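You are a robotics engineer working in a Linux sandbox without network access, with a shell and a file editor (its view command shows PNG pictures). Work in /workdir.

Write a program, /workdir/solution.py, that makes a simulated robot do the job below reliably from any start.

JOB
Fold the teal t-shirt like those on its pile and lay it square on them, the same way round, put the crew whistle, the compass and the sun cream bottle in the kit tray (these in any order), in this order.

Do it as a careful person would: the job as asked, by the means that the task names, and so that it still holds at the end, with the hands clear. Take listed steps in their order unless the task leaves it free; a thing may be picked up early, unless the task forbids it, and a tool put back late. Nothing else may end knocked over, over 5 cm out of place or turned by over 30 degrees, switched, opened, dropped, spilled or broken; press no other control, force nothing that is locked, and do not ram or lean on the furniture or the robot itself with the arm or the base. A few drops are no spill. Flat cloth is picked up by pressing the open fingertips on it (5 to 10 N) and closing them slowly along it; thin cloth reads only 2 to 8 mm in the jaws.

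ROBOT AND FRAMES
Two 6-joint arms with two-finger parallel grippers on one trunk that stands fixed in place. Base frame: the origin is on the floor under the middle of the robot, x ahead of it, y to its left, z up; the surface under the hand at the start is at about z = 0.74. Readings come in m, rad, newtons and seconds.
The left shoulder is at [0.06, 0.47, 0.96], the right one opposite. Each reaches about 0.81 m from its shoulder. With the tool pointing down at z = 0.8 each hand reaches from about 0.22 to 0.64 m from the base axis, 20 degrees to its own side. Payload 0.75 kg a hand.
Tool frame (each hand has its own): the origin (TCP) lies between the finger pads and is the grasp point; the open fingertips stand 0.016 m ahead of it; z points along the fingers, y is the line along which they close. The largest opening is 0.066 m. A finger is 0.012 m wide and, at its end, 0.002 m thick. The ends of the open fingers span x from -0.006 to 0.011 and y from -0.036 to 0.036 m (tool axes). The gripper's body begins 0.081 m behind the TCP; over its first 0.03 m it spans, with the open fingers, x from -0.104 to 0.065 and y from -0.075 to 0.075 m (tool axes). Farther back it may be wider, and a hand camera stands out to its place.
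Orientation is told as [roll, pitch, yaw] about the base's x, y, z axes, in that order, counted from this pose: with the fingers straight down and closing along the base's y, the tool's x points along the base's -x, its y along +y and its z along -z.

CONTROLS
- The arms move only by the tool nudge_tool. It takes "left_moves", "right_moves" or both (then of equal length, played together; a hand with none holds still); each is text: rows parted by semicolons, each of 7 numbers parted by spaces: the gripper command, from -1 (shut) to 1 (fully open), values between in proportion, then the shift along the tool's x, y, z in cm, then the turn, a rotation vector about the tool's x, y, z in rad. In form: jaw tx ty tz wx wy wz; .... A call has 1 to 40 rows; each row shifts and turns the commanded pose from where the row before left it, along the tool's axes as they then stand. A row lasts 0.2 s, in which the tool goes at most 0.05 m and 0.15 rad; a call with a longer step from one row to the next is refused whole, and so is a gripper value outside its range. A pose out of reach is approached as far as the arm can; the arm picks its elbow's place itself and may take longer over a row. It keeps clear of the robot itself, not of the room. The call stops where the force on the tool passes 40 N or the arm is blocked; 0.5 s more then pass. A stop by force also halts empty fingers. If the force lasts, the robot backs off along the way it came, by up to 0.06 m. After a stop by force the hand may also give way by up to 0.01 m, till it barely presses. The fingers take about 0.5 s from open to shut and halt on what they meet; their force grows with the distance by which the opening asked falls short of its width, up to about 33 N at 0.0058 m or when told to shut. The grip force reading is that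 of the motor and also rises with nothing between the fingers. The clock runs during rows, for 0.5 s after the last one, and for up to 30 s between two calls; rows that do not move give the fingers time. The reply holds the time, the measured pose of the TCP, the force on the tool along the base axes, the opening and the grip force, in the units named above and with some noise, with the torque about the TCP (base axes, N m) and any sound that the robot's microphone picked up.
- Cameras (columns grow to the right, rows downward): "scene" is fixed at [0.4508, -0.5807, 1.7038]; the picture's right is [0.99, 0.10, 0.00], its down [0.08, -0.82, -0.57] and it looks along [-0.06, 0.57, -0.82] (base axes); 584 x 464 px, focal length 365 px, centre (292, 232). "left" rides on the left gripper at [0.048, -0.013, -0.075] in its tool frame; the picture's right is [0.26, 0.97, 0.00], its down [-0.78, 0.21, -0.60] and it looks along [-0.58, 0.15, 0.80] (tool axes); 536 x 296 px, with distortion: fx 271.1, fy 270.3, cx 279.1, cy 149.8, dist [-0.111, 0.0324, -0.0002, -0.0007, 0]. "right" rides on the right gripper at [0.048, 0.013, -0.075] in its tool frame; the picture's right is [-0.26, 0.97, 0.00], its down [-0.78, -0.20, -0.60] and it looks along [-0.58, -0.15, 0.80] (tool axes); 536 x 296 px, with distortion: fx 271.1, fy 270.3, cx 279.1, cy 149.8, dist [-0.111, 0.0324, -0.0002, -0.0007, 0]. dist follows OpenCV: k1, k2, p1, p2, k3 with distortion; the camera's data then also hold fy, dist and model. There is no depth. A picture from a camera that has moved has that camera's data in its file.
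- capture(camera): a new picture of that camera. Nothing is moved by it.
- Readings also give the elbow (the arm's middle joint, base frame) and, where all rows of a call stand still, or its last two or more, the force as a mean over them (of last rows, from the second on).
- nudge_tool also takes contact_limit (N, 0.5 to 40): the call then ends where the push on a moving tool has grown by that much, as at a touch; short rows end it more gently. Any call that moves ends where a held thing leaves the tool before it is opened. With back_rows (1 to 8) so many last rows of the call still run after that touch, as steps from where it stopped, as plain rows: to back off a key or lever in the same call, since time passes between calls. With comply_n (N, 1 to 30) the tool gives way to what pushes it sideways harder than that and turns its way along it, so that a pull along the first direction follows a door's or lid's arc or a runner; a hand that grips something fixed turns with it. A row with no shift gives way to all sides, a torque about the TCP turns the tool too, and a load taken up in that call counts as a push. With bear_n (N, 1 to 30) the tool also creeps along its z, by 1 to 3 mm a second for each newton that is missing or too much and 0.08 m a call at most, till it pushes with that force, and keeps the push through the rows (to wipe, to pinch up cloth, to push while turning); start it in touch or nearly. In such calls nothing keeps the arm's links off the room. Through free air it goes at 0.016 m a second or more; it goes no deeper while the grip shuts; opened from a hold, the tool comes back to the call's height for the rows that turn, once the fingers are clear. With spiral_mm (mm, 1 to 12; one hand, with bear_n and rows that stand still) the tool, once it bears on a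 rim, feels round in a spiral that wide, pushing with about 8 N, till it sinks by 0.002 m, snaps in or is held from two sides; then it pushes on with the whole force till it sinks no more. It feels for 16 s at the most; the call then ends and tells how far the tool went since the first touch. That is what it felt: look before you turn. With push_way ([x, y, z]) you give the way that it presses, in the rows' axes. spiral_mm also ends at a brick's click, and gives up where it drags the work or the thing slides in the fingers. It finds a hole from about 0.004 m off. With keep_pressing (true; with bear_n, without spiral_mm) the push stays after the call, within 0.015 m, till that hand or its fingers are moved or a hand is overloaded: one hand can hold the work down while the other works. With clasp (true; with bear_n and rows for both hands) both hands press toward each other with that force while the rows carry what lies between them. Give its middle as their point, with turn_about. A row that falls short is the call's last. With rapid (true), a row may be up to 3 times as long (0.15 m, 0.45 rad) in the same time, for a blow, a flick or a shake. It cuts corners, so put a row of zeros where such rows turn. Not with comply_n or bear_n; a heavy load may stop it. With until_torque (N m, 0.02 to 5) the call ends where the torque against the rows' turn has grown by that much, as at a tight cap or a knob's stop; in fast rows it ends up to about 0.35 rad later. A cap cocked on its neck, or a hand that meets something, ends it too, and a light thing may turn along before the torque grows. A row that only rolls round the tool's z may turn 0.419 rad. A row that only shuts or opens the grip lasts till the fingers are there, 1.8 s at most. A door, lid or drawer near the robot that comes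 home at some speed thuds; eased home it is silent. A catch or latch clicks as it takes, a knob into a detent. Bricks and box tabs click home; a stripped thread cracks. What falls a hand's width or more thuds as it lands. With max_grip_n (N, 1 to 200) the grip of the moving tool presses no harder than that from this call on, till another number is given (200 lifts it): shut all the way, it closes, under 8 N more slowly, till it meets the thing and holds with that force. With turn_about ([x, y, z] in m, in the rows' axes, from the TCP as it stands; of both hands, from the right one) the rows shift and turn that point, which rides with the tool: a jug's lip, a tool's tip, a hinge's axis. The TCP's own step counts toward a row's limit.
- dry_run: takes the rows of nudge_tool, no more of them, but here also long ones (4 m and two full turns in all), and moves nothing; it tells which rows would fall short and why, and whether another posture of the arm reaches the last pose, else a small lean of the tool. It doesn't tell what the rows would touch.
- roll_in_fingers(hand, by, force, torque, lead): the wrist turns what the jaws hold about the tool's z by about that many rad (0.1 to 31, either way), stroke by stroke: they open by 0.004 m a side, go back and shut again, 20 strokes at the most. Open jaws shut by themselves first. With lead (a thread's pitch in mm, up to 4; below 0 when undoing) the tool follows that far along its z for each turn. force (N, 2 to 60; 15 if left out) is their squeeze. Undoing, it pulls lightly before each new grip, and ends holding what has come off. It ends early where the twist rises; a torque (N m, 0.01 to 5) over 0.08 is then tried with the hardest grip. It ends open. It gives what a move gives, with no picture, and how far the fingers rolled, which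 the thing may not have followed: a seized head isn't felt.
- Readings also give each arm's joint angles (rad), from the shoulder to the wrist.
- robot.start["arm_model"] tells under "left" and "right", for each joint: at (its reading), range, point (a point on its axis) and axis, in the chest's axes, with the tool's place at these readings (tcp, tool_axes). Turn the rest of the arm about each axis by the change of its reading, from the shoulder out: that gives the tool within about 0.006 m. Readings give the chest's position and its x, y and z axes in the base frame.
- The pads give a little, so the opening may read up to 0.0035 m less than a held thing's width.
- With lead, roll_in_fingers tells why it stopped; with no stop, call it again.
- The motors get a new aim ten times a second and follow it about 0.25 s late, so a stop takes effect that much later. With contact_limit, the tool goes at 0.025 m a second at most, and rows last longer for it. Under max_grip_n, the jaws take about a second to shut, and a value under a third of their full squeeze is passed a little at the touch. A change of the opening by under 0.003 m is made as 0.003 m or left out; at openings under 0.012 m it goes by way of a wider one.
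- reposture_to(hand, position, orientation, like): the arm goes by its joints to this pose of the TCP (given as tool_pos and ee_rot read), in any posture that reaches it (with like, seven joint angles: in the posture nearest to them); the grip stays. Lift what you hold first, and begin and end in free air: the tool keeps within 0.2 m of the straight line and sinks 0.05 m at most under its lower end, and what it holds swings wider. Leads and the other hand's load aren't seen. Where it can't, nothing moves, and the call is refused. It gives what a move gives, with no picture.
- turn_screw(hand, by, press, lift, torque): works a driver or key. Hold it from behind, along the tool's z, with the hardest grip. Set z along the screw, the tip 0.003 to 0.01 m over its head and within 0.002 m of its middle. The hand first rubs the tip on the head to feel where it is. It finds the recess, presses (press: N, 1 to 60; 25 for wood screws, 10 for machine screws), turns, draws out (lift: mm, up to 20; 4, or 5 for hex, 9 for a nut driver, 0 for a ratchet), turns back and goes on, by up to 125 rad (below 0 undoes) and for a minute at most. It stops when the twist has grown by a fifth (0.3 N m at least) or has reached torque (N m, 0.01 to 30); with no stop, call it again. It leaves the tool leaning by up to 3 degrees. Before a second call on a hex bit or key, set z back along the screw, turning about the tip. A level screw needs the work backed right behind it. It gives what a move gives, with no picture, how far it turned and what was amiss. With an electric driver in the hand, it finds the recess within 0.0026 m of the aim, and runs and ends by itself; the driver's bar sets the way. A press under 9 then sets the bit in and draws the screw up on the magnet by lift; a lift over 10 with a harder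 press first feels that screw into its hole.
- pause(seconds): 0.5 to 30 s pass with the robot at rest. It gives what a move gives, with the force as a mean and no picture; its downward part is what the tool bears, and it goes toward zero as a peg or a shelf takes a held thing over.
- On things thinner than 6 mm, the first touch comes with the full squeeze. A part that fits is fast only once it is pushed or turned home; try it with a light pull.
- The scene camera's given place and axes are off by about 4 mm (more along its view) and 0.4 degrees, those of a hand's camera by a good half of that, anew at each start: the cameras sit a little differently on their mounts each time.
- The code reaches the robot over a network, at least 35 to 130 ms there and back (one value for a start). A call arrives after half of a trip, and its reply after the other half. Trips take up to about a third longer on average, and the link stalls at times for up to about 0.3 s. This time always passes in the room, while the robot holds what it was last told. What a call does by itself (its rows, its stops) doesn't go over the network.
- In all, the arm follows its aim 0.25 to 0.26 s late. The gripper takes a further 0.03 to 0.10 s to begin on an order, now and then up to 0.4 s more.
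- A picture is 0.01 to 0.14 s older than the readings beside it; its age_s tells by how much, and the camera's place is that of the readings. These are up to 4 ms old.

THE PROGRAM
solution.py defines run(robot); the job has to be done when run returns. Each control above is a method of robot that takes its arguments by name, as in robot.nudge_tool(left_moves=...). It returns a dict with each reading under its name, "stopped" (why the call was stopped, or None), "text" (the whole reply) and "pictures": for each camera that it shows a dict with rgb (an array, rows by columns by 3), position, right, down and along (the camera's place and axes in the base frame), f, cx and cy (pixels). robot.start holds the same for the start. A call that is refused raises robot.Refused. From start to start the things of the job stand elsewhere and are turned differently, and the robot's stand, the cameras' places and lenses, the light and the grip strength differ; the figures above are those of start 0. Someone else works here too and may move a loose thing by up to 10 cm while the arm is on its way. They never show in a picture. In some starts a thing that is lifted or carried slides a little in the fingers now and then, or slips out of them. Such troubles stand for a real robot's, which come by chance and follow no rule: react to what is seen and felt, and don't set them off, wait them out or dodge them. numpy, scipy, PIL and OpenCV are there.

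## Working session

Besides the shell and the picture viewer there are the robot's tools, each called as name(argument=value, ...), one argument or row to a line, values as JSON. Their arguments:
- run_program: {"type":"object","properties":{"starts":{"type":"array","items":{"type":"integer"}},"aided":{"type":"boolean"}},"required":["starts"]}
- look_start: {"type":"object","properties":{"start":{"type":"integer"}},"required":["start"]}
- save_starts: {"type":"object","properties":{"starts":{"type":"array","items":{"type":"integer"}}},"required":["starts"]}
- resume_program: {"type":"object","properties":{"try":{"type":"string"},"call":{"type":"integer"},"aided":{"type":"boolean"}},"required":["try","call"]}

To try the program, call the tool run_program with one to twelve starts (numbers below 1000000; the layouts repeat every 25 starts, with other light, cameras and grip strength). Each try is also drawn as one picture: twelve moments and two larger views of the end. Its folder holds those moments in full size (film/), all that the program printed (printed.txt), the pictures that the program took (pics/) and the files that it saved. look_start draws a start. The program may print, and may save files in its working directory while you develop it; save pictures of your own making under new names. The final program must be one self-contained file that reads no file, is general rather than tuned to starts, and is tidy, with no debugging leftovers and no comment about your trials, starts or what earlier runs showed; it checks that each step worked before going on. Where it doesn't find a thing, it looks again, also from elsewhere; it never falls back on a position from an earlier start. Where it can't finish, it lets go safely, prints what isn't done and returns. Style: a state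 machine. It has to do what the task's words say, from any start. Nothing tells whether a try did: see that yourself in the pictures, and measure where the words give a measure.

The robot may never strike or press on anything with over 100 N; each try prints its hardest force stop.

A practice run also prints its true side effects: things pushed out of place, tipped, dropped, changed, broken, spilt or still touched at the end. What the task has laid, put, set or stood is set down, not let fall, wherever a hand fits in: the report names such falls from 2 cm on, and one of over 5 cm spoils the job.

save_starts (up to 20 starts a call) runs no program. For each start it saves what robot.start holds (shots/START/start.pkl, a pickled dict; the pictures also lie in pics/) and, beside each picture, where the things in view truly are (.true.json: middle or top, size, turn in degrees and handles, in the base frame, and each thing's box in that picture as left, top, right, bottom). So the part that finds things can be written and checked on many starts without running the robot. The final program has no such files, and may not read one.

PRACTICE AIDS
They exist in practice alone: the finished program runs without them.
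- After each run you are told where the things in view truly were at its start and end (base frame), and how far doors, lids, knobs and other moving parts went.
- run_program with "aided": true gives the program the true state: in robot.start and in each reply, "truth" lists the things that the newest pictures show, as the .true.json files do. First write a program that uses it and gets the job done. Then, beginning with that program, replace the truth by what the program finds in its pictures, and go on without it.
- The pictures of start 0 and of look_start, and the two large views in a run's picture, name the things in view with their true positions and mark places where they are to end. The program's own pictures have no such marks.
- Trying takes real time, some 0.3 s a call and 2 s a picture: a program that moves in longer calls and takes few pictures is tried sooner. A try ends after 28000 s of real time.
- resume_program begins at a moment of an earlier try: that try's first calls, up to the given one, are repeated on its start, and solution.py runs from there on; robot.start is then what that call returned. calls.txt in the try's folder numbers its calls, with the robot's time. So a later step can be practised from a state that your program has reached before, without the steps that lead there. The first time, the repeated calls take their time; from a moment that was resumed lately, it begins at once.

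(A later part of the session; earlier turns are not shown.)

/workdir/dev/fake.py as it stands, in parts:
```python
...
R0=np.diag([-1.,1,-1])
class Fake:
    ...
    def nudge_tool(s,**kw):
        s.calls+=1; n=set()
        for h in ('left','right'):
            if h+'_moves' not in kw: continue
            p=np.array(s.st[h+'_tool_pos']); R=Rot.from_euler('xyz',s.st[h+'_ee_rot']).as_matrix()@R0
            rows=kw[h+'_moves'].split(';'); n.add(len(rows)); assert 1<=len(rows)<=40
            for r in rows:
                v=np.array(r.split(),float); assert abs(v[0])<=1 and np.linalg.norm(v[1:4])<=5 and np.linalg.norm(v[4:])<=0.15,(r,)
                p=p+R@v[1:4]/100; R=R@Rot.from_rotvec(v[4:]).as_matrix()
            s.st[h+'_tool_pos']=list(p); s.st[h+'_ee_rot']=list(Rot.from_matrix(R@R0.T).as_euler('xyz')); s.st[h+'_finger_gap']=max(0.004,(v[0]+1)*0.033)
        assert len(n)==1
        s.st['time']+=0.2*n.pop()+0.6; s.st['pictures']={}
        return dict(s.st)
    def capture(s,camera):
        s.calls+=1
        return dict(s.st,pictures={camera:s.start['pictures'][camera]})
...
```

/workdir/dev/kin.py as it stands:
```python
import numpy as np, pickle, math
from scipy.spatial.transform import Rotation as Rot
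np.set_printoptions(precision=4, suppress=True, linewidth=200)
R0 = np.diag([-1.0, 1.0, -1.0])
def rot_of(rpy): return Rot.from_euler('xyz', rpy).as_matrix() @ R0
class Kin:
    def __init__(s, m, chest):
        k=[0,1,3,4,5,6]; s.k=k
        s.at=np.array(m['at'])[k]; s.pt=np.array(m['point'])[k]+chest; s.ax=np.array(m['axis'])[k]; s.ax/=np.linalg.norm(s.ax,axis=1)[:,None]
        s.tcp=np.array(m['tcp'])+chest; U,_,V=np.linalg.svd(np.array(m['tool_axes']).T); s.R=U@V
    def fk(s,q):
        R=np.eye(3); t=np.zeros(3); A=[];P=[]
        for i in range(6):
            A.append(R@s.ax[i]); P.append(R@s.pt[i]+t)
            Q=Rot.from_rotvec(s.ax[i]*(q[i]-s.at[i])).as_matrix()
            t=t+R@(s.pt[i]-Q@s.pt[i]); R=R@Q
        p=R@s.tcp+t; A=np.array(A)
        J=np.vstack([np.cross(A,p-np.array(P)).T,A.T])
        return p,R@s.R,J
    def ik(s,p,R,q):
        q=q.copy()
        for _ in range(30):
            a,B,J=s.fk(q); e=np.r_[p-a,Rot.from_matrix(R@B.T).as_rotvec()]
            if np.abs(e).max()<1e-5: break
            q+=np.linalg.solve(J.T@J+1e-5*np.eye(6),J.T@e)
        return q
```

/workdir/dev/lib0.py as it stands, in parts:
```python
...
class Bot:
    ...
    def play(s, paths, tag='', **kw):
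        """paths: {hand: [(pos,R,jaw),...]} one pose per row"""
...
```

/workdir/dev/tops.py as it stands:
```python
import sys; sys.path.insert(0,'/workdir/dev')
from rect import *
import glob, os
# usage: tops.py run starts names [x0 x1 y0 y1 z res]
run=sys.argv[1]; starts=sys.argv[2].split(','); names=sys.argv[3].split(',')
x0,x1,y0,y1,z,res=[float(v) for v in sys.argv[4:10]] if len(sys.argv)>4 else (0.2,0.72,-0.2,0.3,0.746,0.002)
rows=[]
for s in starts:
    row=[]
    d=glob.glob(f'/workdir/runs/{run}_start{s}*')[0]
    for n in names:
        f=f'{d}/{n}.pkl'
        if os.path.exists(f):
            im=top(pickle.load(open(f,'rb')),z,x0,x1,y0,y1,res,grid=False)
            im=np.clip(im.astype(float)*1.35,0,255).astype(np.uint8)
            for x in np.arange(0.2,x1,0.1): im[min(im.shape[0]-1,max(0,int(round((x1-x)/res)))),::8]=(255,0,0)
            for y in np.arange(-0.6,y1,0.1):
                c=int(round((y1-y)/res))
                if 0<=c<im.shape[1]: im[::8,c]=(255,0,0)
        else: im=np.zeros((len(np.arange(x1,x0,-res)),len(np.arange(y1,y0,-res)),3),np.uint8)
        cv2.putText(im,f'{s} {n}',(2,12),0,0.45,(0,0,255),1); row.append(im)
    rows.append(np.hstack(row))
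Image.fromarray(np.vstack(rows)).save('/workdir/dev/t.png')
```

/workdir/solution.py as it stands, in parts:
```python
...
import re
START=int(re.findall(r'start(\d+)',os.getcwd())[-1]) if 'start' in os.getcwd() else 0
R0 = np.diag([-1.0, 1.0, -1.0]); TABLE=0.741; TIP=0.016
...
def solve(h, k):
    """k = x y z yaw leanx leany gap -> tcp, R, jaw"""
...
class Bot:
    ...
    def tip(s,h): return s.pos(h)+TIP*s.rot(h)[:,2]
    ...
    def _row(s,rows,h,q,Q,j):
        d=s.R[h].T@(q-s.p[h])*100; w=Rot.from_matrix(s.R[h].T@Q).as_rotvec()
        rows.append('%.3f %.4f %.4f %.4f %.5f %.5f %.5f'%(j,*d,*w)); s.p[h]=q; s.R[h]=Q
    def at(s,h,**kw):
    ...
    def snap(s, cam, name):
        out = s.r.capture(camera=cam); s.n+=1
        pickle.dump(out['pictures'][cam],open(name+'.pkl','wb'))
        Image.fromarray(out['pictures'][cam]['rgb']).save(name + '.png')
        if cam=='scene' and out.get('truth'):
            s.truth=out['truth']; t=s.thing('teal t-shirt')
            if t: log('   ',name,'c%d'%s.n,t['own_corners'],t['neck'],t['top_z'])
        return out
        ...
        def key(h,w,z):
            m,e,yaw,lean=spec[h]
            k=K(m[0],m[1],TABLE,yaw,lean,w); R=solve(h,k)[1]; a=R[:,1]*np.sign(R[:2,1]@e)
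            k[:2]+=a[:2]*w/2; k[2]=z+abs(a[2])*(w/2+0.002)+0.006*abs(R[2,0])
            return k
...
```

View /workdir/dev/m0.png

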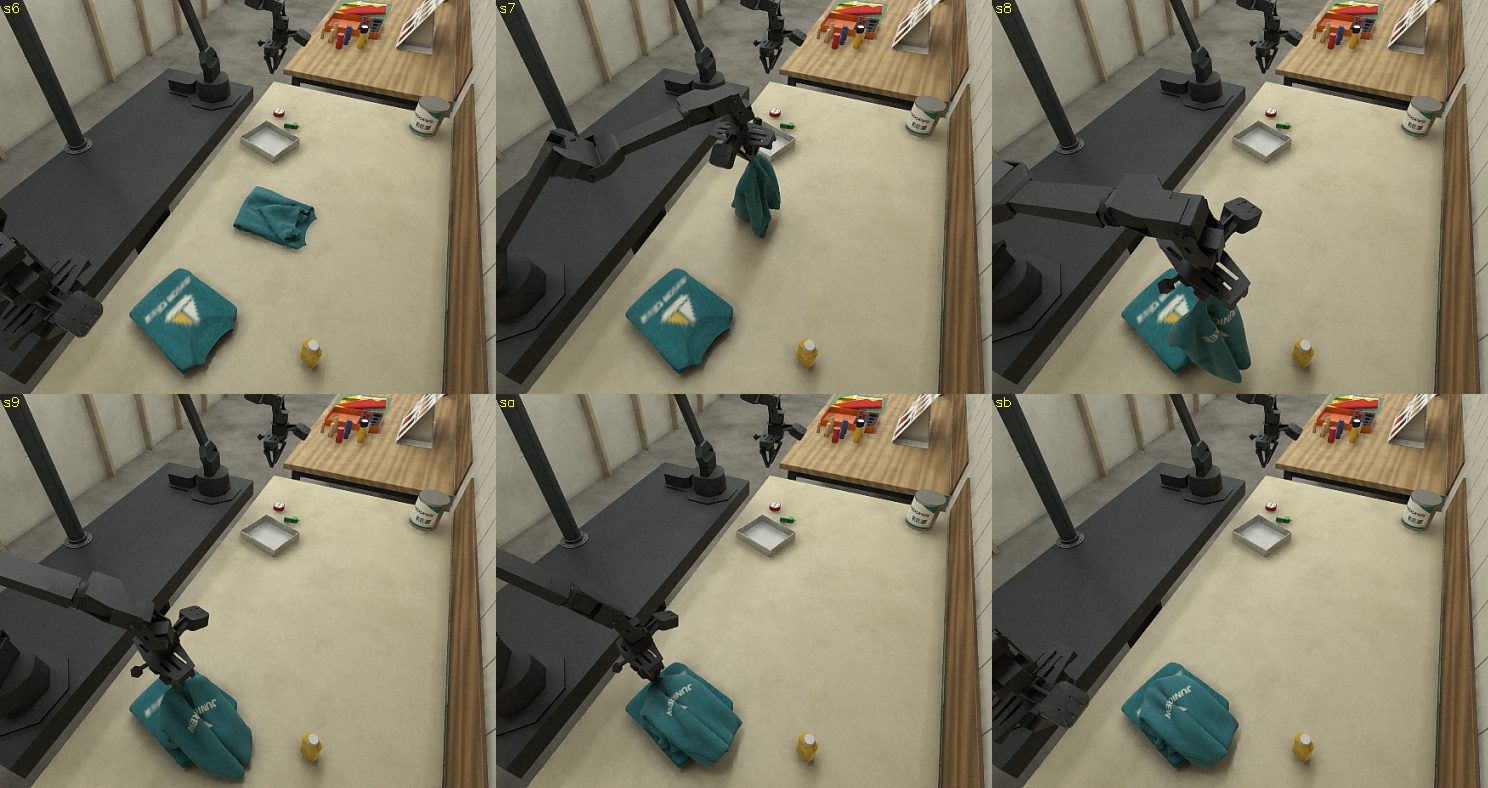

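```bash
cd /workdir; python3 dev/tops.py 006 17,5 s1,s2,s4,s5,s6 0.2 0.72 -0.22 0.32 0.746 0.0018; grep -v "hover\|park" runs/006_start17/log.txt | cut -c1-230 | head -60
```

```text
{'side': 'H'}
press    c3 t=6.0/10 l tip=[0.26  0.206 0.743] err=[ 3. -4.  9.] rerr=[-1. -1. -0.] tilt=2 F=[-1.5, 5.3, 24.9] gap=0.0353 ff=0.0  
press    c3 t=6.0/10 r tip=[ 0.259 -0.109  0.742] err=[2. 2. 8.] rerr=[ 1. -1. -0.] tilt=1 F=[0.3, -5.6, 21.0] gap=0.036 ff=0.0  
close    c6 t=8.3/51 l tip=[0.261 0.191 0.743] err=[ 3. -1.  9.] rerr=[-1. -1. -0.] tilt=2 F=[-3.3, 10.7, 28.0] gap=0.0043 ff=8.5  
close    c6 t=8.3/51 r tip=[ 0.26  -0.091  0.742] err=[3. 2. 8.] rerr=[ 1. -1. -0.] tilt=1 F=[-2.8, -9.2, 18.3] gap=0.005 ff=6.5  
hemR     c9 t=10.6/97 r tip=[ 0.253 -0.002  0.753] err=[-4. -6. -5.] rerr=[-1.  0. -0.] tilt=1 F=[-3.0, -7.8, 0.9] gap=0.0047 ff=5.9  
letgo    c10 t=12.6/129 r tip=[0.251 0.017 0.828] err=[ -5.  -7. -29.] rerr=[-3.  1.  0.] tilt=3 F=[-2.0, -1.3, -2.5] gap=0.0198 ff=0.1  
    s3 c12 [[0.233, 0.028, 0.754], [0.239, 0.192, 0.743], [0.573, 0.298, 0.742], [0.525, -0.19, 0.742]] [0.653, 0.042, 0.742] 0.766
hemL     c13 t=18.2/226 l tip=[0.253 0.104 0.752] err=[-4.  8. -5.] rerr=[ 1.  0. -0.] tilt=1 F=[-1.3, 5.2, 2.7] gap=0.0043 ff=9.8  
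letgo    c14 t=20.2/247 l tip=[0.25  0.082 0.835] err=[ -6.   7. -22.] rerr=[ 3.  1. -0.] tilt=3 F=[0.4, 0.7, -3.8] gap=0.0194 ff=0.1  
    s4 c16 [[0.231, 0.025, 0.755], [0.231, 0.075, 0.757], [0.532, 0.283, 0.742], [0.527, -0.189, 0.742]] [0.649, 0.046, 0.742] 0.768
press    c18 t=27.4/267 l tip=[0.502 0.26  0.743] err=[ 0. -1.  9.] rerr=[-0. -1. -0.] tilt=1 F=[-6.6, 4.2, 16.0] gap=0.0353 ff=0.1  
press    c18 t=27.4/267 r tip=[ 0.5   -0.164  0.742] err=[3. 2. 8.] rerr=[ 1. -1.  0.] tilt=1 F=[-0.5, -0.5, 11.6] gap=0.0346 ff=0.0  
close    c21 t=29.7/297 l tip=[0.507 0.246 0.743] err=[5. 3. 9.] rerr=[-0. -1. -0.] tilt=1 F=[-7.3, 6.3, 14.4] gap=0.0025 ff=32.5  
close    c21 t=29.7/297 r tip=[ 0.502 -0.151  0.742] err=[ 4. -3.  8.] rerr=[ 1. -1. -0.] tilt=1 F=[-6.4, -8.7, 12.4] gap=0.0025 ff=32.4  
sleeveR  c24 t=33.3/335 r tip=[0.545 0.072 0.754] err=[-2. -2. -3.] rerr=[-1.  0.  0.] tilt=42 F=[2.1, 2.1, 1.7] gap=0.0025 ff=32.9  
letgo    c25 t=36.1/368 r tip=[0.539 0.092 0.814] err=[ -7.  -3. -42.] rerr=[-2.  2. -0.] tilt=42 F=[-0.9, -1.1, -2.7] gap=0.0205 ff=0.0  
    s1 c27 [[0.227, 0.048, 0.747], [0.234, 0.081, 0.754], [0.522, 0.266, 0.748], [0.567, 0.111, 0.761]] [0.65, 0.047, 0.742] 0.768
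sleeveL  c28 t=45.2/516 l tip=[0.543 0.028 0.751] err=[-4.  2. -6.] rerr=[1. 1. 0.] tilt=16 F=[-8.4, 7.6, 2.4] gap=0.0025 ff=32.9  
letgo    c29 t=47.2/532 l tip=[0.541 0.007 0.821] err=[ -6.   2. -36.] rerr=[ 2.  2. -0.] tilt=21 F=[3.0, -3.3, -3.1] gap=0.0205 ff=0.0  
    s2 c31 [[0.228, 0.049, 0.747], [0.244, 0.062, 0.753], [0.554, 0.023, 0.776], [0.567, 0.094, 0.76]] [0.651, 0.048, 0.742] 0.776
press    c33 t=57.0/559 l tip=[0.252 0.106 0.747] err=[ 3. -6.  9.] rerr=[-2. -1.  0.] tilt=18 F=[-2.5, 1.8, 19.9] gap=0.0403 ff=0.0  
press    c33 t=57.0/559 r tip=[ 0.248 -0.009  0.746] err=[-0.  3.  8.] rerr=[ 1. -0.  0.] tilt=17 F=[-1.5, -0.1, 12.7] gap=0.0407 ff=0.0  
close    c36 t=59.3/582 l tip=[0.266 0.103 0.747] err=[-2. -8. 11.] rerr=[-2. -0.  0.] tilt=18 F=[-8.8, 4.7, 20.0] gap=0.004 ff=33.2  
close    c36 t=59.3/582 r tip=[ 0.263 -0.008  0.744] err=[-5.  4.  9.] rerr=[ 1. -0.  0.] tilt=17 F=[-6.5, -4.5, 11.9] gap=0.005 ff=9.4  
lift     c39 t=61.9/607 l tip=[0.286 0.115 0.92 ] err=[ -3.   3. -19.] rerr=[1. 2. 1.] tilt=14 F=[0.4, -0.4, -3.1] gap=0.004 ff=33.0  
lift     c39 t=61.9/607 r tip=[ 0.288 -0.017  0.914] err=[ -2.  -4. -26.] rerr=[-2.  1.  0.] tilt=14 F=[-0.8, -0.6, -3.5] gap=0.0047 ff=7.8  
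    s5 c40 [[0.274, 0.028, 0.93], [0.29, 0.065, 0.927], [0.497, 0.03, 0.776], [0.515, 0.1, 0.76]] [0.597, 0.048, 0.742] 0.939
half     c41 t=65.5/638 l tip=[0.549 0.11  0.757] err=[-6.  0. -6.] rerr=[0. 1. 0.] tilt=15 F=[-10.2, 3.9, 2.7] gap=0.004 ff=32.9  
half     c41 t=65.5/638 r tip=[ 0.549 -0.014  0.758] err=[-6. -0. -5.] rerr=[-0.  1.  0.] tilt=24 F=[-7.7, -6.3, 3.0] gap=0.0047 ff=7.8  
letgo    c42 t=67.5/656 l tip=[0.572 0.113 0.834] err=[ -3.   3. -29.] rerr=[1. 2. 0.] tilt=16 F=[9.4, -5.3, -1.4] gap=0.0198 ff=0.0  
letgo    c42 t=67.5/656 r tip=[ 0.574 -0.019  0.827] err=[ -2.  -4. -35.] rerr=[-1.  2.  0.] tilt=28 F=[7.1, 4.5, -2.4] gap=0.0198 ff=0.0  
    s6 c44 [[0.588, 0.026, 0.755], [0.564, 0.06, 0.748], [0.507, 0.031, 0.762], [0.516, 0.105, 0.751]] [0.596, 0.048, 0.742] 0.786
press    c46 t=77.3/670 r tip=[0.379 0.047 0.75 ] err=[-1. -0.  6.] rerr=[-1.  0.  0.] tilt=17 F=[-9.5, -20.0, 15.5] gap=0.0598 ff=0.3  
close    c48 t=78.4/677 r tip=[0.377 0.05  0.747] err=[-31.   2.  13.] rerr=[-0.  0.  1.] tilt=17 F=[3.1, 8.8, 4.0] gap=0.045 ff=0.1 stopped in row 2 (right hand): the force on the tool passed its limit at 40 N (the readings are f
lift     c50 t=81.3/687 r tip=[0.442 0.018 0.982] err=[ -1.  -1. -18.] rerr=[-2.  2. -0.] tilt=19 F=[2.9, 4.1, -1.2] gap=0.0 ff=25.6  
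    s7 c51 [[0.586, 0.025, 0.755], [0.563, 0.06, 0.748], [0.504, 0.031, 0.761], [0.516, 0.105, 0.752]] [0.596, 0.048, 0.742] 0.781
carry    c53 t=86.9/693 r tip=[ 0.476 -0.297  1.022] err=[ 3.  0. -8.] rerr=[ 0.  1. -0.] tilt=1 F=[8.5, 2.9, 3.3] gap=0.0 ff=25.9  
    s8 c54 [[0.586, 0.025, 0.755], [0.563, 0.06, 0.748], [0.504, 0.031, 0.761], [0.516, 0.105, 0.752]] [0.596, 0.048, 0.742] 0.781
lay      c55 t=89.8/696 r tip=[ 0.351 -0.293  0.893] err=[ 1. -2. -4.] rerr=[ 1.  1. -0.] tilt=9 F=[4.5, 2.7, -0.9] gap=0.0 ff=25.4  
    s9 c56 [[0.586, 0.025, 0.755], [0.563, 0.06, 0.748], [0.504, 0.031, 0.761], [0.516, 0.105, 0.752]] [0.596, 0.048, 0.742] 0.781
lay      c57 t=91.8/699 r tip=[ 0.273 -0.282  0.809] err=[4. 4. 9.] rerr=[ 1. -1. -0.] tilt=18 F=[1.4, 1.2, 2.1] gap=0.0 ff=25.8  
    sa c58 [[0.586, 0.025, 0.755], [0.563, 0.06, 0.748], [0.504, 0.031, 0.761], [0.516, 0.105, 0.752]] [0.596, 0.048, 0.742] 0.781
letgo    c59 t=93.8/701 r tip=[ 0.25  -0.289  0.898] err=[-1. -3. -2.] rerr=[-0.  0.  0.] tilt=17 F=[0.1, 0.1, -4.2] gap=0.0349 ff=0.1  
    sb c61 [[0.586, 0.025, 0.755], [0.563, 0.06, 0.748], [0.504, 0.031, 0.761], [0.516, 0.105, 0.752]] [0.596, 0.048, 0.742] 0.781
```

View /workdir/dev/t.png

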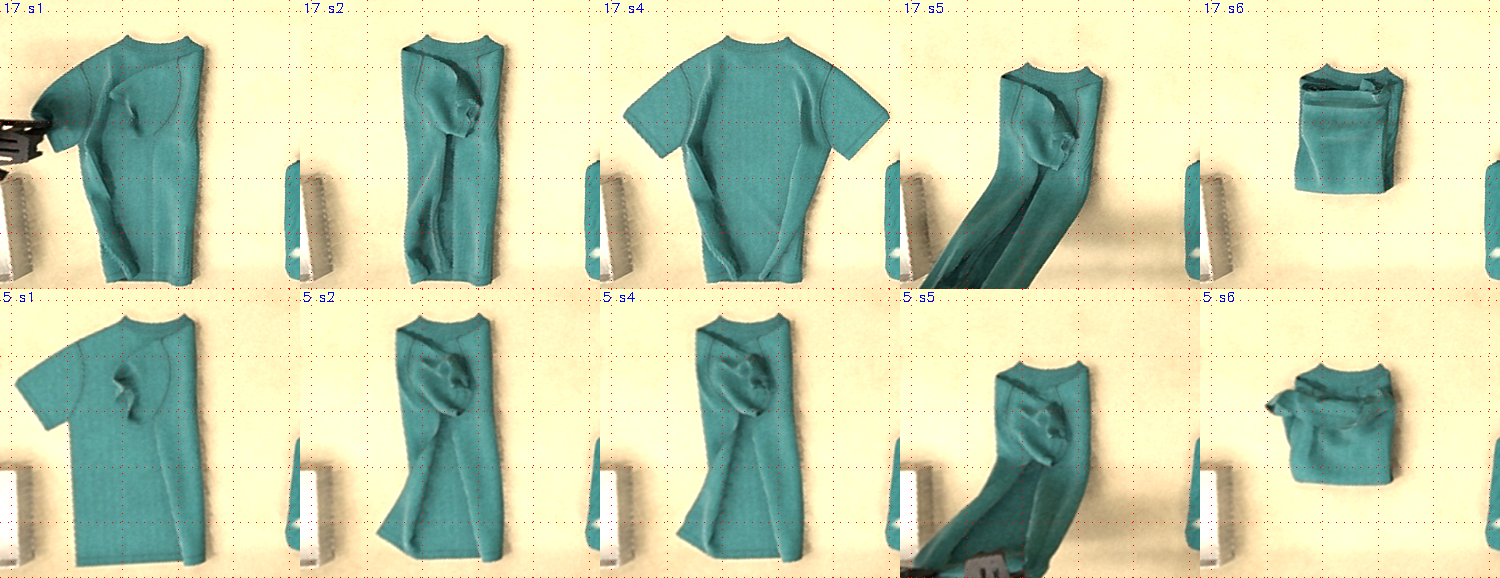

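```bash
cd /workdir; cat dev/fit.py; ls runs/004_start3 | head -30; cat dev/e2.py | head -60; python3 -c "
import pickle
d=pickle.load(open('shots/0/start.pkl','rb')); print(d['arm_model']); print(d.keys())"
```

```text
import sys; sys.path.insert(0,'dev')
from kin import *
for st in (14,9,19):
  rec=pickle.load(open(f'runs/005_start{st}/rec.pkl','rb')); s0=rec[0][2]
  for h in ('left','right'):
    K=Kin(s0['arm_model'][h],np.array([0,0,0.96]))
    q=K.at.copy(); E=[];S=[];Q=[];fe=[]; play=np.zeros(6); T=[]
    D=np.array([0.003,0.012,0.012,0.01,0.005,0.005])
    for tag,paths,o,kw in rec[1:]:
        if tag=='press': break
        if h not in paths: continue
        for p,R,j in paths[h]:
            q2=K.ik(np.array(p),R,q); play=np.clip(play+q2-q,-D,D); q=q2
        qm=np.array(o[h+'_joint angles'])[K.k]
        a,B,J=K.fk(qm); fe.append(a-o[h+'_tool_pos'])
        E.append(qm-q); S.append(play/D); Q.append(q); T.append(J.T@np.r_[o[h+'_force'],o[h+'_moment']])
    E=np.array(E);S=np.array(S);T=np.array(T)
    print(st,h,'fk err',np.mean(fe,0)*1000,np.std(fe,0)*1000)
    for i in range(6):
        A=np.c_[np.ones(len(E)),S[:,i]]; c=np.linalg.lstsq(A,E[:,i],rcond=None)[0]
        A2=np.c_[np.ones(len(E)),T[:,i]]; c2=np.linalg.lstsq(A2,E[:,i],rcond=None)[0]
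        print('  j',i,'sd %.4f'%E[:,i].std(),'fit',c,'res %.4f'%(E[:,i]-A@c).std(),'| torque fit',c2,'res %.4f'%(E[:,i]-A2@c2).std(), 'tau sd %.2f'%T[:,i].std())
calls.txt
film
film.png
pics
printed.txt
solution.py
def run(robot):
    import os
    t0=time.time(); print('T0',t0)
    b = Bot(robot)
    def probe(h,p,R,tag):
        rows=[]; P,Q=b.p[h],b.R[h]
        for p2,R2 in ((np.array([p[0]+0.03,p[1],0.93]),R),(np.array(p),R)):
            d=Q.T@(p2-P)*100; w=Rot.from_matrix(Q.T@R2).as_rotvec(); P,Q=p2,R2
            rows.append('0 %.3f %.3f %.3f %.4f %.4f %.4f'%(*d,*w))
        o=robot.dry_run(**{h+'_moves':';'.join(rows)})
        print(tag,h,p,'tilt %.0f'%tilt_of(R),'|',o['text'].replace('\n',' / ')[:330])
        return o
    b.go('right',[0.4,-0.4,0.95],down(0),step=0.045)
    o=probe('left',[0.255,-0.11,0.756],pose('left',[0.255,-0.11,0.756]),'hem'); print(o.keys())
    for x in (0.245,0.235,0.22,0.2):
        probe('left',[x,-0.11,0.756],pose('left',[x,-0.11,0.756]),'hem')
    for x in (0.255,0.235,0.2):
        probe('left',[x,-0.11,0.756],pose('left',[x,-0.11,0.756],yaw=-3.1),'hem180')
    for x in (0.255,0.235,0.22,0.2):
        probe('left',[x,0.11,0.756],down(-1.57),'hem90')
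    for t in (0.2,0.4,0.6):
        probe('left',[0.195,0.11,0.756],down(0,t,math.pi),'hem back')
    for y in (0.0,0.05,0.08,0.1):
        probe('right',[0.555,y,0.775],pose('right',[0.555,y,0.775]),'sleeve')
    print('real',time.time()-t0)
    # tracking
    for p in ([0.55,-0.2,0.85],[0.55,-0.2,0.80],[0.55,-0.2,0.85],[0.35,-0.3,0.85],[0.35,-0.3,0.82],[0.4,-0.3,0.82],[0.4,-0.25,0.82],[0.4,-0.3,0.82],[0.4,-0.3,0.85],[0.55,0.0,0.85],[0.55,0.03,0.80],[0.3,-0.05,0.85],[0.3,-0.05,0.80]):
        b.go('right',p,pose('right',p)); print(b.last['right_joint angles'])
        b.play({'right':b.hold('right',3)},'hold'); print(b.last['right_joint angles'],b.last['right_mean force'])
    print('real',time.time()-t0, 'T1',time.time())
{'left': {'at': [-0.01536, -0.28449, 0.0, 1.98234, -0.0014, 1.45403, -0.01553], 'range': [[-3.05433, 3.05433], [-1.81514, 1.22173], [0.0, 0.0], [0.03491, 3.10669], [-3.05433, 3.05433], [-1.8326, 2.19911], [-3.05433, 3.05433]], 'point': [[0.06, 0.47, -0.0481], [0.06, 0.47, 0.0], [0.06, 0.47, 0.0], [0.033, 0.4696, 0.3047], [0.2313, 0.4726, 0.2793], [0.3305, 0.4742, 0.2666], [0.3294, 0.4743, 0.1619]], 'axis': [[0.0, 0.0, -1.0], [-0.0154, 0.9999, 0.0], [0.0, 0.0, 0.0], [-0.0154, 0.9999, 0.0], [-0.9918, -0.0153, 0.1267], [-0.0152, 0.9999, 0.0014], [0.0103, -0.0012, 0.9999]], 'slides': [False, False, False, False, False, False, False], 'tcp': [0.3285, 0.4744, 0.0669], 'tool_axes': [[-1.0, -0.0005, 0.0095], [-0.0004, 1.0, 0.0013], [-0.0095, 0.0012, -1.0]]}, 'right': {'at': [1.13795, 0.74334, 0.0, 0.81315, 0.00052, 1.59942, 1.13621], 'range': [[-3.05433, 3.05433], [-1.81514, 1.22173], [0.0, 0.0], [0.03491, 3.10669], [-3.05433, 3.05433], [-1.8326, 2.19911], [-3.05433, 3.05433]], 'point': [[0.06, -0.47, -0.048], [0.06, -0.47, 0.0], [0.06, -0.47, 0.0], [0.1635,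 -0.2459, 0.1806], [0.2474, -0.0644, 0.1835], [0.2894, 0.0264, 0.1849], [0.2887, 0.0251, 0.0802]], 'axis': [[0.0, 0.0, 1.0], [-0.9078, 0.4194, 0.0], [0.0, 0.0, 0.0], [-0.9078, 0.4194, 0.0], [0.4194, 0.9077, 0.0144], [-0.9078, 0.4194, 0.0006], [-0.0065, -0.0128, -0.9999]], 'slides': [False, False, False, False, False, False, False], 'tcp': [0.2881, 0.0238, -0.0148], 'tool_axes': [[-1.0, -0.0009, 0.0058], [-0.0009, 0.9999, -0.0128], [-0.0058, -0.0128, -0.9999]]}}
dict_keys(['stopped', 'text', 'time', 'left_tool_pos', 'left_ee_rot', 'left_force', 'left_moment', 'left_finger_gap', 'left_finger_force', 'left_joint angles', 'left_elbow', 'right_tool_pos', 'right_ee_rot', 'right_force', 'right_moment', 'right_finger_gap', 'right_finger_force', 'right_joint angles', 'right_elbow', 'chest position', 'chest axes', 'pictures', 'arm_model'])
```

```bash
cd /workdir; python3 dev/fit.py | head -30; python3 -c "
import pickle
d=pickle.load(open('shots/0/start.pkl','rb')); print({k:(v if k!='rgb' else v.shape) for k,v in d['pictures']['right'].items()})
import numpy as np
for n in range(25):
    d=pickle.load(open(f'shots/{n}/start.pkl','rb')); print(n,d['chest position'],d['chest axes'][0],d['left_tool_pos'],d['right_tool_pos'])
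"
```

```text
14 left fk err [ 0.0273 -0.0016  0.0715] [0.226  0.2727 0.2962]
  j 0 sd 0.0042 fit [ 0.0005 -0.0035] res 0.0024 | torque fit [0.0006 0.0049] res 0.0041 tau sd 0.22
  j 1 sd 0.0157 fit [ 0.0133 -0.0164] res 0.0049 | torque fit [ 0.0129 -0.0098] res 0.0147 tau sd 0.55
  j 2 sd 0.0085 fit [-0.0034 -0.0078] res 0.0045 | torque fit [-0.0038  0.0038] res 0.0043 tau sd 1.92
  j 3 sd 0.0018 fit [-0.0014 -0.0248] res 0.0018 | torque fit [-0.0017 -0.0006] res 0.0018 tau sd 0.11
  j 4 sd 0.0047 fit [ 0.011  -0.0035] res 0.0032 | torque fit [0.0115 0.    ] res 0.0047 tau sd 1.16
  j 5 sd 0.0056 fit [-0.0003 -0.0046] res 0.0033 | torque fit [0.0001 0.1056] res 0.0050 tau sd 0.02
14 right fk err [-0.046   0.0189  0.066 ] [0.2649 0.2381 0.3582]
  j 0 sd 0.0043 fit [-0.0008 -0.0037] res 0.0024 | torque fit [-0.001   0.0046] res 0.0041 tau sd 0.24
  j 1 sd 0.0150 fit [ 0.0055 -0.0149] res 0.0056 | torque fit [0.0033 0.0029] res 0.0149 tau sd 0.65
  j 2 sd 0.0087 fit [-0.0169 -0.0079] res 0.0049 | torque fit [-0.0166  0.0041] res 0.0047 tau sd 1.76
  j 3 sd 0.0018 fit [ 0.0062 -0.0222] res 0.0018 | torque fit [ 0.0077 -0.0052] res 0.0017 tau sd 0.12
  j 4 sd 0.0055 fit [ 0.0272 -0.0043] res 0.0039 | torque fit [ 0.0263 -0.0021] res 0.0051 tau sd 0.99
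  j 5 sd 0.0051 fit [-0.0028 -0.004 ] res 0.0032 | torque fit [-0.0027  0.0964] res 0.0045 tau sd 0.02
9 left fk err [-0.0407  0.0007  0.0354] [0.2582 0.2372 0.2446]
  j 0 sd 0.0050 fit [ 0.0009 -0.0029] res 0.0041 | torque fit [0.0015 0.0089] res 0.0048 tau sd 0.17
  j 1 sd 0.0131 fit [ 0.0073 -0.0128] res 0.0055 | torque fit [0.0059 0.0048] res 0.0129 tau sd 0.48
  j 2 sd 0.0086 fit [-0.0019 -0.0076] res 0.0055 | torque fit [-0.0027  0.0048] res 0.0059 tau sd 1.31
  j 3 sd 0.0012 fit [ 0.0014 -0.0234] res 0.0011 | torque fit [-0.0024 -0.0035] res 0.0012 tau sd 0.13
  j 4 sd 0.0059 fit [ 0.0079 -0.0045] res 0.0038 | torque fit [0.0083 0.0002] res 0.0059 tau sd 0.73
  j 5 sd 0.0065 fit [-0.0007 -0.0042] res 0.0051 | torque fit [-0.0011  0.1148] res 0.0058 tau sd 0.03
9 right fk err [ 0.0235 -0.0909  0.0697] [0.2455 0.3079 0.3269]
  j 0 sd 0.0041 fit [ 0.0001 -0.0026] res 0.0032 | torque fit [0.0002 0.0015] res 0.0041 tau sd 0.27
  j 1 sd 0.0167 fit [ 0.0112 -0.017 ] res 0.0079 | torque fit [ 0.0087 -0.0046] res 0.0163 tau sd 0.76
  j 2 sd 0.0109 fit [-0.0141 -0.0074] res 0.0085 | torque fit [-0.0142  0.0035] res 0.0090 tau sd 1.76
  j 3 sd 0.0022 fit [ 0.0036 -0.0612] res 0.0018 | torque fit [ 0.0087 -0.0005] res 0.0022 tau sd 0.12
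  j 4 sd 0.0075 fit [ 0.0213 -0.0048] res 0.0058 | torque fit [ 0.0217 -0.0026] res 0.0068 tau sd 1.23
  j 5 sd 0.0064 fit [-0.0032 -0.0049] res 0.0043 | torque fit [-0.0033  0.1016] res 0.0057 tau sd 0.03
19 left fk err [-0.0319  0.0104  0.0135] [0.2426 0.2759 0.2373]
  j 0 sd 0.0045 fit [-0.0012 -0.0036] res 0.0029 | torque fit [-0.0017  0.0101] res 0.0040 tau sd 0.22
{'position': array([0.2412, 0.0364, 1.02  ]), 'right': array([ 0.2562,  0.9665, -0.0138]), 'down': array([ 0.7794, -0.1981,  0.5945]), 'along': array([ 0.5719, -0.163 , -0.804 ]), 'f': 271.1, 'cx': 279.1, 'cy': 149.8, 'fy': 270.3, 'dist': array([-0.111 ,  0.0324, -0.0002, -0.0007,  0.    ]), 'model': 'radial', 'age_s': 0.041, 'rgb': (296, 536, 3)}
0 [-0.0, 0.0001, 0.9601] [1.0, -0.0004, 0.0] [0.3287, 0.4742, 1.0268] [0.2882, 0.0237, 0.9452]
1 [0.0, -0.0001, 0.9599] [1.0, 0.0, 0.0] [0.3325, 0.4239, 1.0312] [0.2876, 0.032, 0.9438]
2 [-0.0, 0.0, 0.96] [1.0, -0.0004, 0.0] [0.3271, 0.4261, 1.059] [0.2868, 0.0366, 0.945]
3 [0.0, 0.0, 0.9599] [1.0, -0.0004, 0.0] [0.3325, 0.4243, 1.02] [0.4052, -0.5768, 0.9567]
4 [0.0, -0.0001, 0.96] [1.0, -0.0004, 0.0] [0.3603, 0.4552, 1.0492] [0.2877, 0.0276, 0.944]
5 [-0.0, 0.0001, 0.9601] [1.0, -0.0004, 0.0] [0.325, 0.3387, 0.9985] [0.3996, -0.5948, 0.9752]
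6 [-0.0001, -0.0002, 0.9599] [1.0, -0.0004, 0.0] [0.3767, 0.4027, 1.0061] [0.2887, 0.0203, 0.9884]
7 [0.0001, -0.0, 0.96] [1.0, -0.0004, 0.0] [0.3586, 0.4501, 1.0684] [0.4042, -0.5836, 0.9942]
8 [0.0001, -0.0001, 0.9601] [1.0, -0.0004, 0.0] [0.2945, 0.3413, 1.0468] [0.2894, 0.0108, 0.9821]
9 [0.0, -0.0, 0.96] [1.0, -0.0004, 0.0] [0.3353, 0.4562, 1.0147] [0.286, 0.0438, 0.945]
10 [0.0, 0.0002, 0.96] [1.0, 0.0, 0.0] [0.2734, 0.3971, 1.0702] [0.286, 0.0442, 0.9448]
11 [0.0, 0.0, 0.96] [1.0, 0.0, 0.0] [0.4154, 0.4115, 1.0131] [0.2891, 0.0158, 0.983]
12 [-0.0001, 0.0, 0.9599] [1.0, -0.0004, 0.0] [0.2819, 0.4075, 1.0602] [0.4101, -0.559, 0.9549]
13 [0.0, -0.0001, 0.9599] [1.0, 0.0, 0.0] [0.2856, 0.4217, 0.9862] [0.4081, -0.5634, 0.9329]
14 [-0.0001, -0.0, 0.96] [1.0, -0.0004, 0.0] [0.3553, 0.4558, 0.9869] [0.2869, 0.037, 0.9441]
15 [0.0, -0.0, 0.96] [1.0, -0.0004, 0.0] [0.3165, 0.3834, 1.0055] [0.2872, 0.0355, 0.945]
16 [0.0001, 0.0001, 0.9601] [1.0, -0.0004, 0.0] [0.3481, 0.4213, 1.0594] [0.2855, 0.0467, 0.9442]
17 [-0.0, -0.0001, 0.96] [1.0, 0.0, 0.0] [0.332, 0.4728, 1.0009] [0.4109, -0.5644, 1.0311]
18 [-0.0, 0.0, 0.9601] [1.0, -0.0004, 0.0] [0.4167, 0.3943, 1.0397] [0.2888, 0.0217, 0.9944]
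19 [-0.0001, -0.0002, 0.9599] [1.0, -0.0004, 0.0] [0.3137, 0.4845, 1.0292] [0.2885, 0.0242, 0.9914]
20 [-0.0001, 0.0001, 0.9598] [1.0, -0.0004, 0.0] [0.3566, 0.3169, 1.0305] [0.2895, -0.0074, 0.945]
21 [0.0, 0.0001, 0.9599] [1.0, 0.0, 0.0] [0.383, 0.4327, 0.9727] [0.5, -0.4695, 0.9669]
22 [-0.0002, 0.0001, 0.96] [1.0, -0.0004, 0.0] [0.3951, 0.4512, 0.9726] [0.2897, 0.007, 0.9873]
23 [0.0001, -0.0001, 0.9601] [1.0, 0.0, 0.0] [0.2998, 0.3752, 1.0744] [0.4054, -0.5714, 0.9322]
24 [-0.0, 0.0001, 0.9601] [1.0, -0.0004, 0.0] [0.3071, 0.3386, 1.0696] [0.2886, 0.0148, 0.9449]
```

```bash
cd /workdir; cat > dev/lib2.py <<'E'
import math, time, pickle, os, re
import numpy as np, cv2
from scipy.spatial.transform import Rotation as Rot
from PIL import Image
np.set_printoptions(precision=4, suppress=True, linewidth=200)
LOG=open('log.txt','w')
def log(*a): print(*a,file=LOG,flush=True)
START=int(re.findall(r'start(\d+)',os.getcwd())[-1]) if 'start' in os.getcwd() else 0
DOWN = np.diag([-1.0, 1.0, -1.0]); TABLE=0.741; TIP=0.016
SG = {'left':1,'right':-1}; HAND={1:'left',-1:'right'}; BOTH=('left','right')
JOINTS=[0,1,3,4,5,6]
LAG=np.array([0.0035,0.016,0.008,0.002,0.004,0.0045])
SAG=np.zeros(6)
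def turn(v): return cv2.Rodrigues(np.asarray(v,float))[0]
def turn_of(R): return Rot.from_matrix(R).as_rotvec()
def lean_rot(yaw, lean): return turn([lean[1], -lean[0], 0.0]) @ turn([0,0,yaw]) @ DOWN
def K(x,y,z,yaw=0.0,lean=(0,0),gap=0.0): return np.array([x,y,z,yaw,lean[0],lean[1],gap],float)
class Arm:
    def __init__(s,name,start):
        s.name=name; m=start['arm_model'][name]; chest=np.array(start['chest position'])
        s.at0=np.array(m['at'])[JOINTS]; s.pt=np.array(m['point'])[JOINTS]+chest
        s.ax=np.array(m['axis'])[JOINTS]; s.ax/=np.linalg.norm(s.ax,axis=1)[:,None]
        s.tcp0=np.array(m['tcp'])+chest; s.R0=Rot.from_matrix(np.array(m['tool_axes']).T).as_matrix()
        s.sh=s.pt[1]; s.play=np.zeros(6); s.read(start); s.gap=start[name+'_finger_gap'] if start[name+'_finger_gap']>0.012 else 0.0; s.resync(); s.rekey()
    def read(s,o):
        h=s.name; s.qm=np.array(o[h+'_joint angles'])[JOINTS]; s.R=Rot.from_euler('xyz',o[h+'_ee_rot']).as_matrix()@DOWN
        s.tip=np.array(o[h+'_tool_pos'])+TIP*s.R[:,2]; s.force=np.array(o.get(h+'_mean force',o[h+'_force'])); s.opening=o[h+'_finger_gap']; s.grip=o[h+'_finger_force']
    def resync(s):
        s.q=s.qm.copy(); s.cmd=s.fk(s.q+LAG*s.play-SAG)[:2]
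    def rekey(s):
        z=s.R[:,2]; lean=z[:2]/max(1e-9,np.linalg.norm(z[:2]))*math.acos(min(1,-z[2]))
        Q=turn([lean[1],-lean[0],0]).T@s.R@DOWN; yaw=math.atan2(Q[1,0],Q[0,0])
        if hasattr(s,'key'): yaw+=2*math.pi*round((s.key[3]-yaw)/2/math.pi)
        s.key=K(*s.tip,yaw,lean,s.gap)
    def fk(s,q):
        R=np.eye(3); t=np.zeros(3); A=[];P=[]
        for ax,pt,d in zip(s.ax,s.pt,q-s.at0):
            A.append(R@ax); P.append(R@pt+t); Q=turn(ax*d); t=t+R@(pt-Q@pt); R=R@Q
        p=R@s.tcp0+t; A=np.array(A)
        return p,R@s.R0,np.vstack([np.cross(A,p-np.array(P)).T,A.T])
    def ik(s,p,R,q):
        for _ in range(20):
            a,B,J=s.fk(q); e=np.r_[p-a,turn_of(R@B.T)]
            if np.abs(e).max()<2e-5: break
            q=q+np.linalg.solve(J.T@J+1e-5*np.eye(6),J.T@e)
        return q
    def slack(s,tip,R):
        w=tip-(0.2+TIP)*R[:,2]-s.sh; d=np.linalg.norm(w)
        a=math.acos(np.clip((0.3059**2+d*d-0.09)/(2*0.3059*d),-1,1))
        return min(0.592-d,0.1*(math.asin(w[2]/d)+a-0.21))
    def pose(s,k):
        u=(k[:3]-s.sh)[:2]; u=u/np.linalg.norm(u)
        def R(t): return lean_rot(k[3],k[4:6]+u*t)
        lo=hi=0.0
        while s.slack(k[:3],R(hi))<0 and hi<1.0: lo,hi=hi,hi+0.1
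        while hi-lo>1e-3:
            mid=(lo+hi)/2
            if s.slack(k[:3],R(mid))<0: lo=mid
            else: hi=mid
        Q=R(hi)
        return k[:3]-TIP*Q[:,2],Q
    def at(s,**kw):
        k=s.key.copy()
        for n,v in kw.items():
            if n=='lean': k[4:6]=v
            elif n=='xy': k[:2]=v
            elif n=='dxy': k[:2]+=v
            elif n[0]=='d': k['xyz'.index(n[1])]+=v
            else: k[{'x':0,'y':1,'z':2,'yaw':3,'gap':6}[n]]=v
        return k
    def steps(s,k,step):
        ps=[s.pose(s.key+(k-s.key)*f) for f in np.linspace(0,1,7)]
        return max(1,math.ceil(6*max(max(np.linalg.norm(b[0]-a[0])/step,np.linalg.norm(turn_of(a[1].T@b[1]))/0.13) for a,b in zip(ps,ps[1:]))))
    def aim(s,k):
        q=s.ik(*s.pose(k),s.q); s.play=np.clip(s.play+(q-s.q)/(0.3*LAG),-1,1); s.q=q; s.key=k.copy(); s.gap=k[6]
        return s.fk(q+LAG*s.play-SAG)[:2]
    def need(s,aim): return max(np.linalg.norm(aim[0]-s.cmd[0])/0.0495,np.linalg.norm(turn_of(s.cmd[1].T@aim[1]))/0.149)
    def rows(s,aim,n):
        p,R=s.cmd; d=(aim[0]-p)/n; w=turn_of(R.T@aim[1])/n; s.cmd=aim
        return ['%.3f %.4f %.4f %.4f %.5f %.5f %.5f'%(np.clip(s.gap/0.033-1,-1,1),*(100*d@R@turn(w*i)),*w) for i in range(n)]
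class Bot:
    def __init__(s,robot):
        s.r=robot; s.last=robot.start; s.t0=time.time(); s.truth=robot.start.get('truth'); s.n=0
        s.arm={h:Arm(h,robot.start) for h in BOTH}; s.L=s.arm['left']; s.R=s.arm['right']
    def take(s,o):
        s.last=o; s.n+=1
        for a in s.arm.values(): a.read(o)
    def move(s,keys,tag='',step=0.04,free=True,**kw):
        rows={h:[] for h in keys}; arms=[s.arm[h] for h in keys]
        for i in range(max(len(v) for v in keys.values())):
            tgt=[v[min(i,len(v)-1)] for v in keys.values()]; src=[a.key for a in arms]
            m=max(a.steps(k,step) for a,k in zip(arms,tgt))
            for j in range(1,m+1):
                aims=[a.aim(u+(k-u)*j/m) for a,u,k in zip(arms,src,tgt)]
                n=max(1,math.ceil(max(a.need(c) for a,c in zip(arms,aims))))
                for a,c in zip(arms,aims): rows[a.name]+=a.rows(c,n)
        N=len(rows[arms[0].name]); notes=[]
        for i in range(0,N,40):
            s.take(s.r.nudge_tool(**{h+'_moves':'; '.join(v[i:i+40]) for h,v in rows.items()},**kw))
            notes+=[l[:200] for l in s.last['text'].split('\n') if 'short' in l or 'sound' in l or 'heard' in l or 'reach' in l]
            if s.last['stopped']: break
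        for a in arms:
            log(f"{tag:7s} c{s.n} t={s.last['time']:.1f}/{time.time()-s.t0:.0f} {a.name[0]} tip={np.round(a.tip,3)} e={np.round((a.tip-a.key[:3])*1000)} tilt={math.degrees(math.acos(min(1,-a.R[2,2]))):.0f} F={np.round(a.force)} gap={a.opening} ff={a.grip}", (s.last['stopped'] or '')[:90], notes or '')
            if s.last['stopped']: a.play[:]=0; a.resync(); a.rekey()
            elif free: a.resync()
        return not s.last['stopped']
    def snap(s, cam, name):
        out = s.r.capture(camera=cam); s.n+=1
        pickle.dump(out['pictures'][cam],open(name+'.pkl','wb'))
        Image.fromarray(out['pictures'][cam]['rgb']).save(name + '.png')
        if cam=='scene' and out.get('truth'):
            s.truth=out['truth']; t=s.thing('teal t-shirt')
            if t: log('   ',name,'c%d'%s.n,t.get('own_corners'),t.get('neck'),t.get('top_z'))
        return out
    def thing(s,name):
        c=[t for t in s.truth if t['name']==name and 'centre' in t]
        return max(c,key=lambda t:t['centre'][2]) if c else None
E
cat > dev/e5.py <<'E'
def run(robot):
    b=Bot(robot); rng=np.random.default_rng(START); rec=[]
    for h in BOTH:
        a=b.arm[h]; p=[0.35,0.40*SG[h],0.98]
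        o=robot.reposture_to(hand=h,position=p,orientation=[0,0,0],like=b.last[h+'_joint angles']); b.take(o); log(o['text'])
        a.play[:]=0; a.resync(); a.cmd=(np.array(p),DOWN); a.rekey()
    for i in range(60):
        ks={}
        for h in BOTH:
            a=b.arm[h]
            while True:
                if i%3: k=a.key+np.r_[rng.normal(0,0.04,3)*rng.integers(0,2,3),0,0,0,0]
                else:
                    r=rng.uniform(0.3,0.68); t=rng.uniform(-0.2,1.0)
                    k=K(0.06+r*math.cos(t),SG[h]*(0.47-r*math.sin(t)),rng.uniform(0.88,0.96),rng.uniform(-1.2,1.2)-SG[h]*0.3,rng.normal(0,0.15,2),0.04)
                if k[0]>0.27 and SG[h]*k[1]>0.15 and k[2]>0.875 and np.linalg.norm((k[:3]-a.sh)[:2])<0.7: break
            ks[h]=[k]
        b.move(ks,'m',free=False)
        for h in BOTH:
            a=b.arm[h]; rec.append((h,a.q.copy(),a.ik(*a.cmd,a.q),a.qm.copy(),a.play.copy(),a.key.copy(),a.tip.copy(),a.force))
    pickle.dump(rec,open('rec.pkl','wb'))
E
cat dev/lib2.py dev/e5.py > solution.py
python3 - <<'E'
import re
s=open('/workdir/dev/fake.py').read()
s=s.replace("    def capture(s,camera):","""    def reposture_to(s,hand,position,orientation,like=None):
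        s.st[hand+'_tool_pos']=list(position); s.st[hand+'_ee_rot']=list(orientation); s.joints(hand); return dict(s.st)
    def joints(s,h):
        from kin import Kin
        k=Kin(s.start['arm_model'][h],np.array(s.start['chest position'])); q=np.array(s.st[h+'_joint angles'])
        q[k.k]=k.ik(np.array(s.st[h+'_tool_pos']),Rot.from_euler('xyz',s.st[h+'_ee_rot']).as_matrix()@R0,q[k.k]); s.st[h+'_joint angles']=list(q)
        if abs(q[6])>3.03 or abs(q[4])>3.03 or q[5]>2.19 or q[1]>1.215 or q[3]<0.04: print('JOINT LIMIT',h,np.round(q,2),'call',s.calls)
    def capture(s,camera):""")
s=s.replace("p=p+R@v[1:4]/100; R=R@Rot.from_rotvec(v[4:]).as_matrix()\n            s.st","p=p+R@v[1:4]/100; R=R@Rot.from_rotvec(v[4:]).as_matrix()\n                s.st")
s=s.replace("(v[0]+1)*0.033)\n","(v[0]+1)*0.033); s.joints(h)\n")
open('/workdir/dev/fake.py','w').write(s)
E
time python3 dev/fake.py 3; tail -3 /tmp/fake_start3/log.txt
```

```text
time 91.8 calls 60
m       c61 t=90.6/1 r tip=[ 0.511 -0.372  0.91 ] e=[-1.  1.  5.] tilt=4 F=[0. 0. 0.] gap=0.039996000000000004 ff=0.1  
m       c62 t=91.8/1 l tip=[0.621 0.303 1.099] e=[-0.  2. 12.] tilt=26 F=[ 1. -1.  1.] gap=0.039996000000000004 ff=0.2  
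m       c62 t=91.8/1 r tip=[ 0.512 -0.302  0.877] e=[ 0.  2. -6.] tilt=5 F=[0. 0. 0.] gap=0.039996000000000004 ff=0.1  
real	0m1.397s
user	0m1.445s
sys	0m0.069s
```

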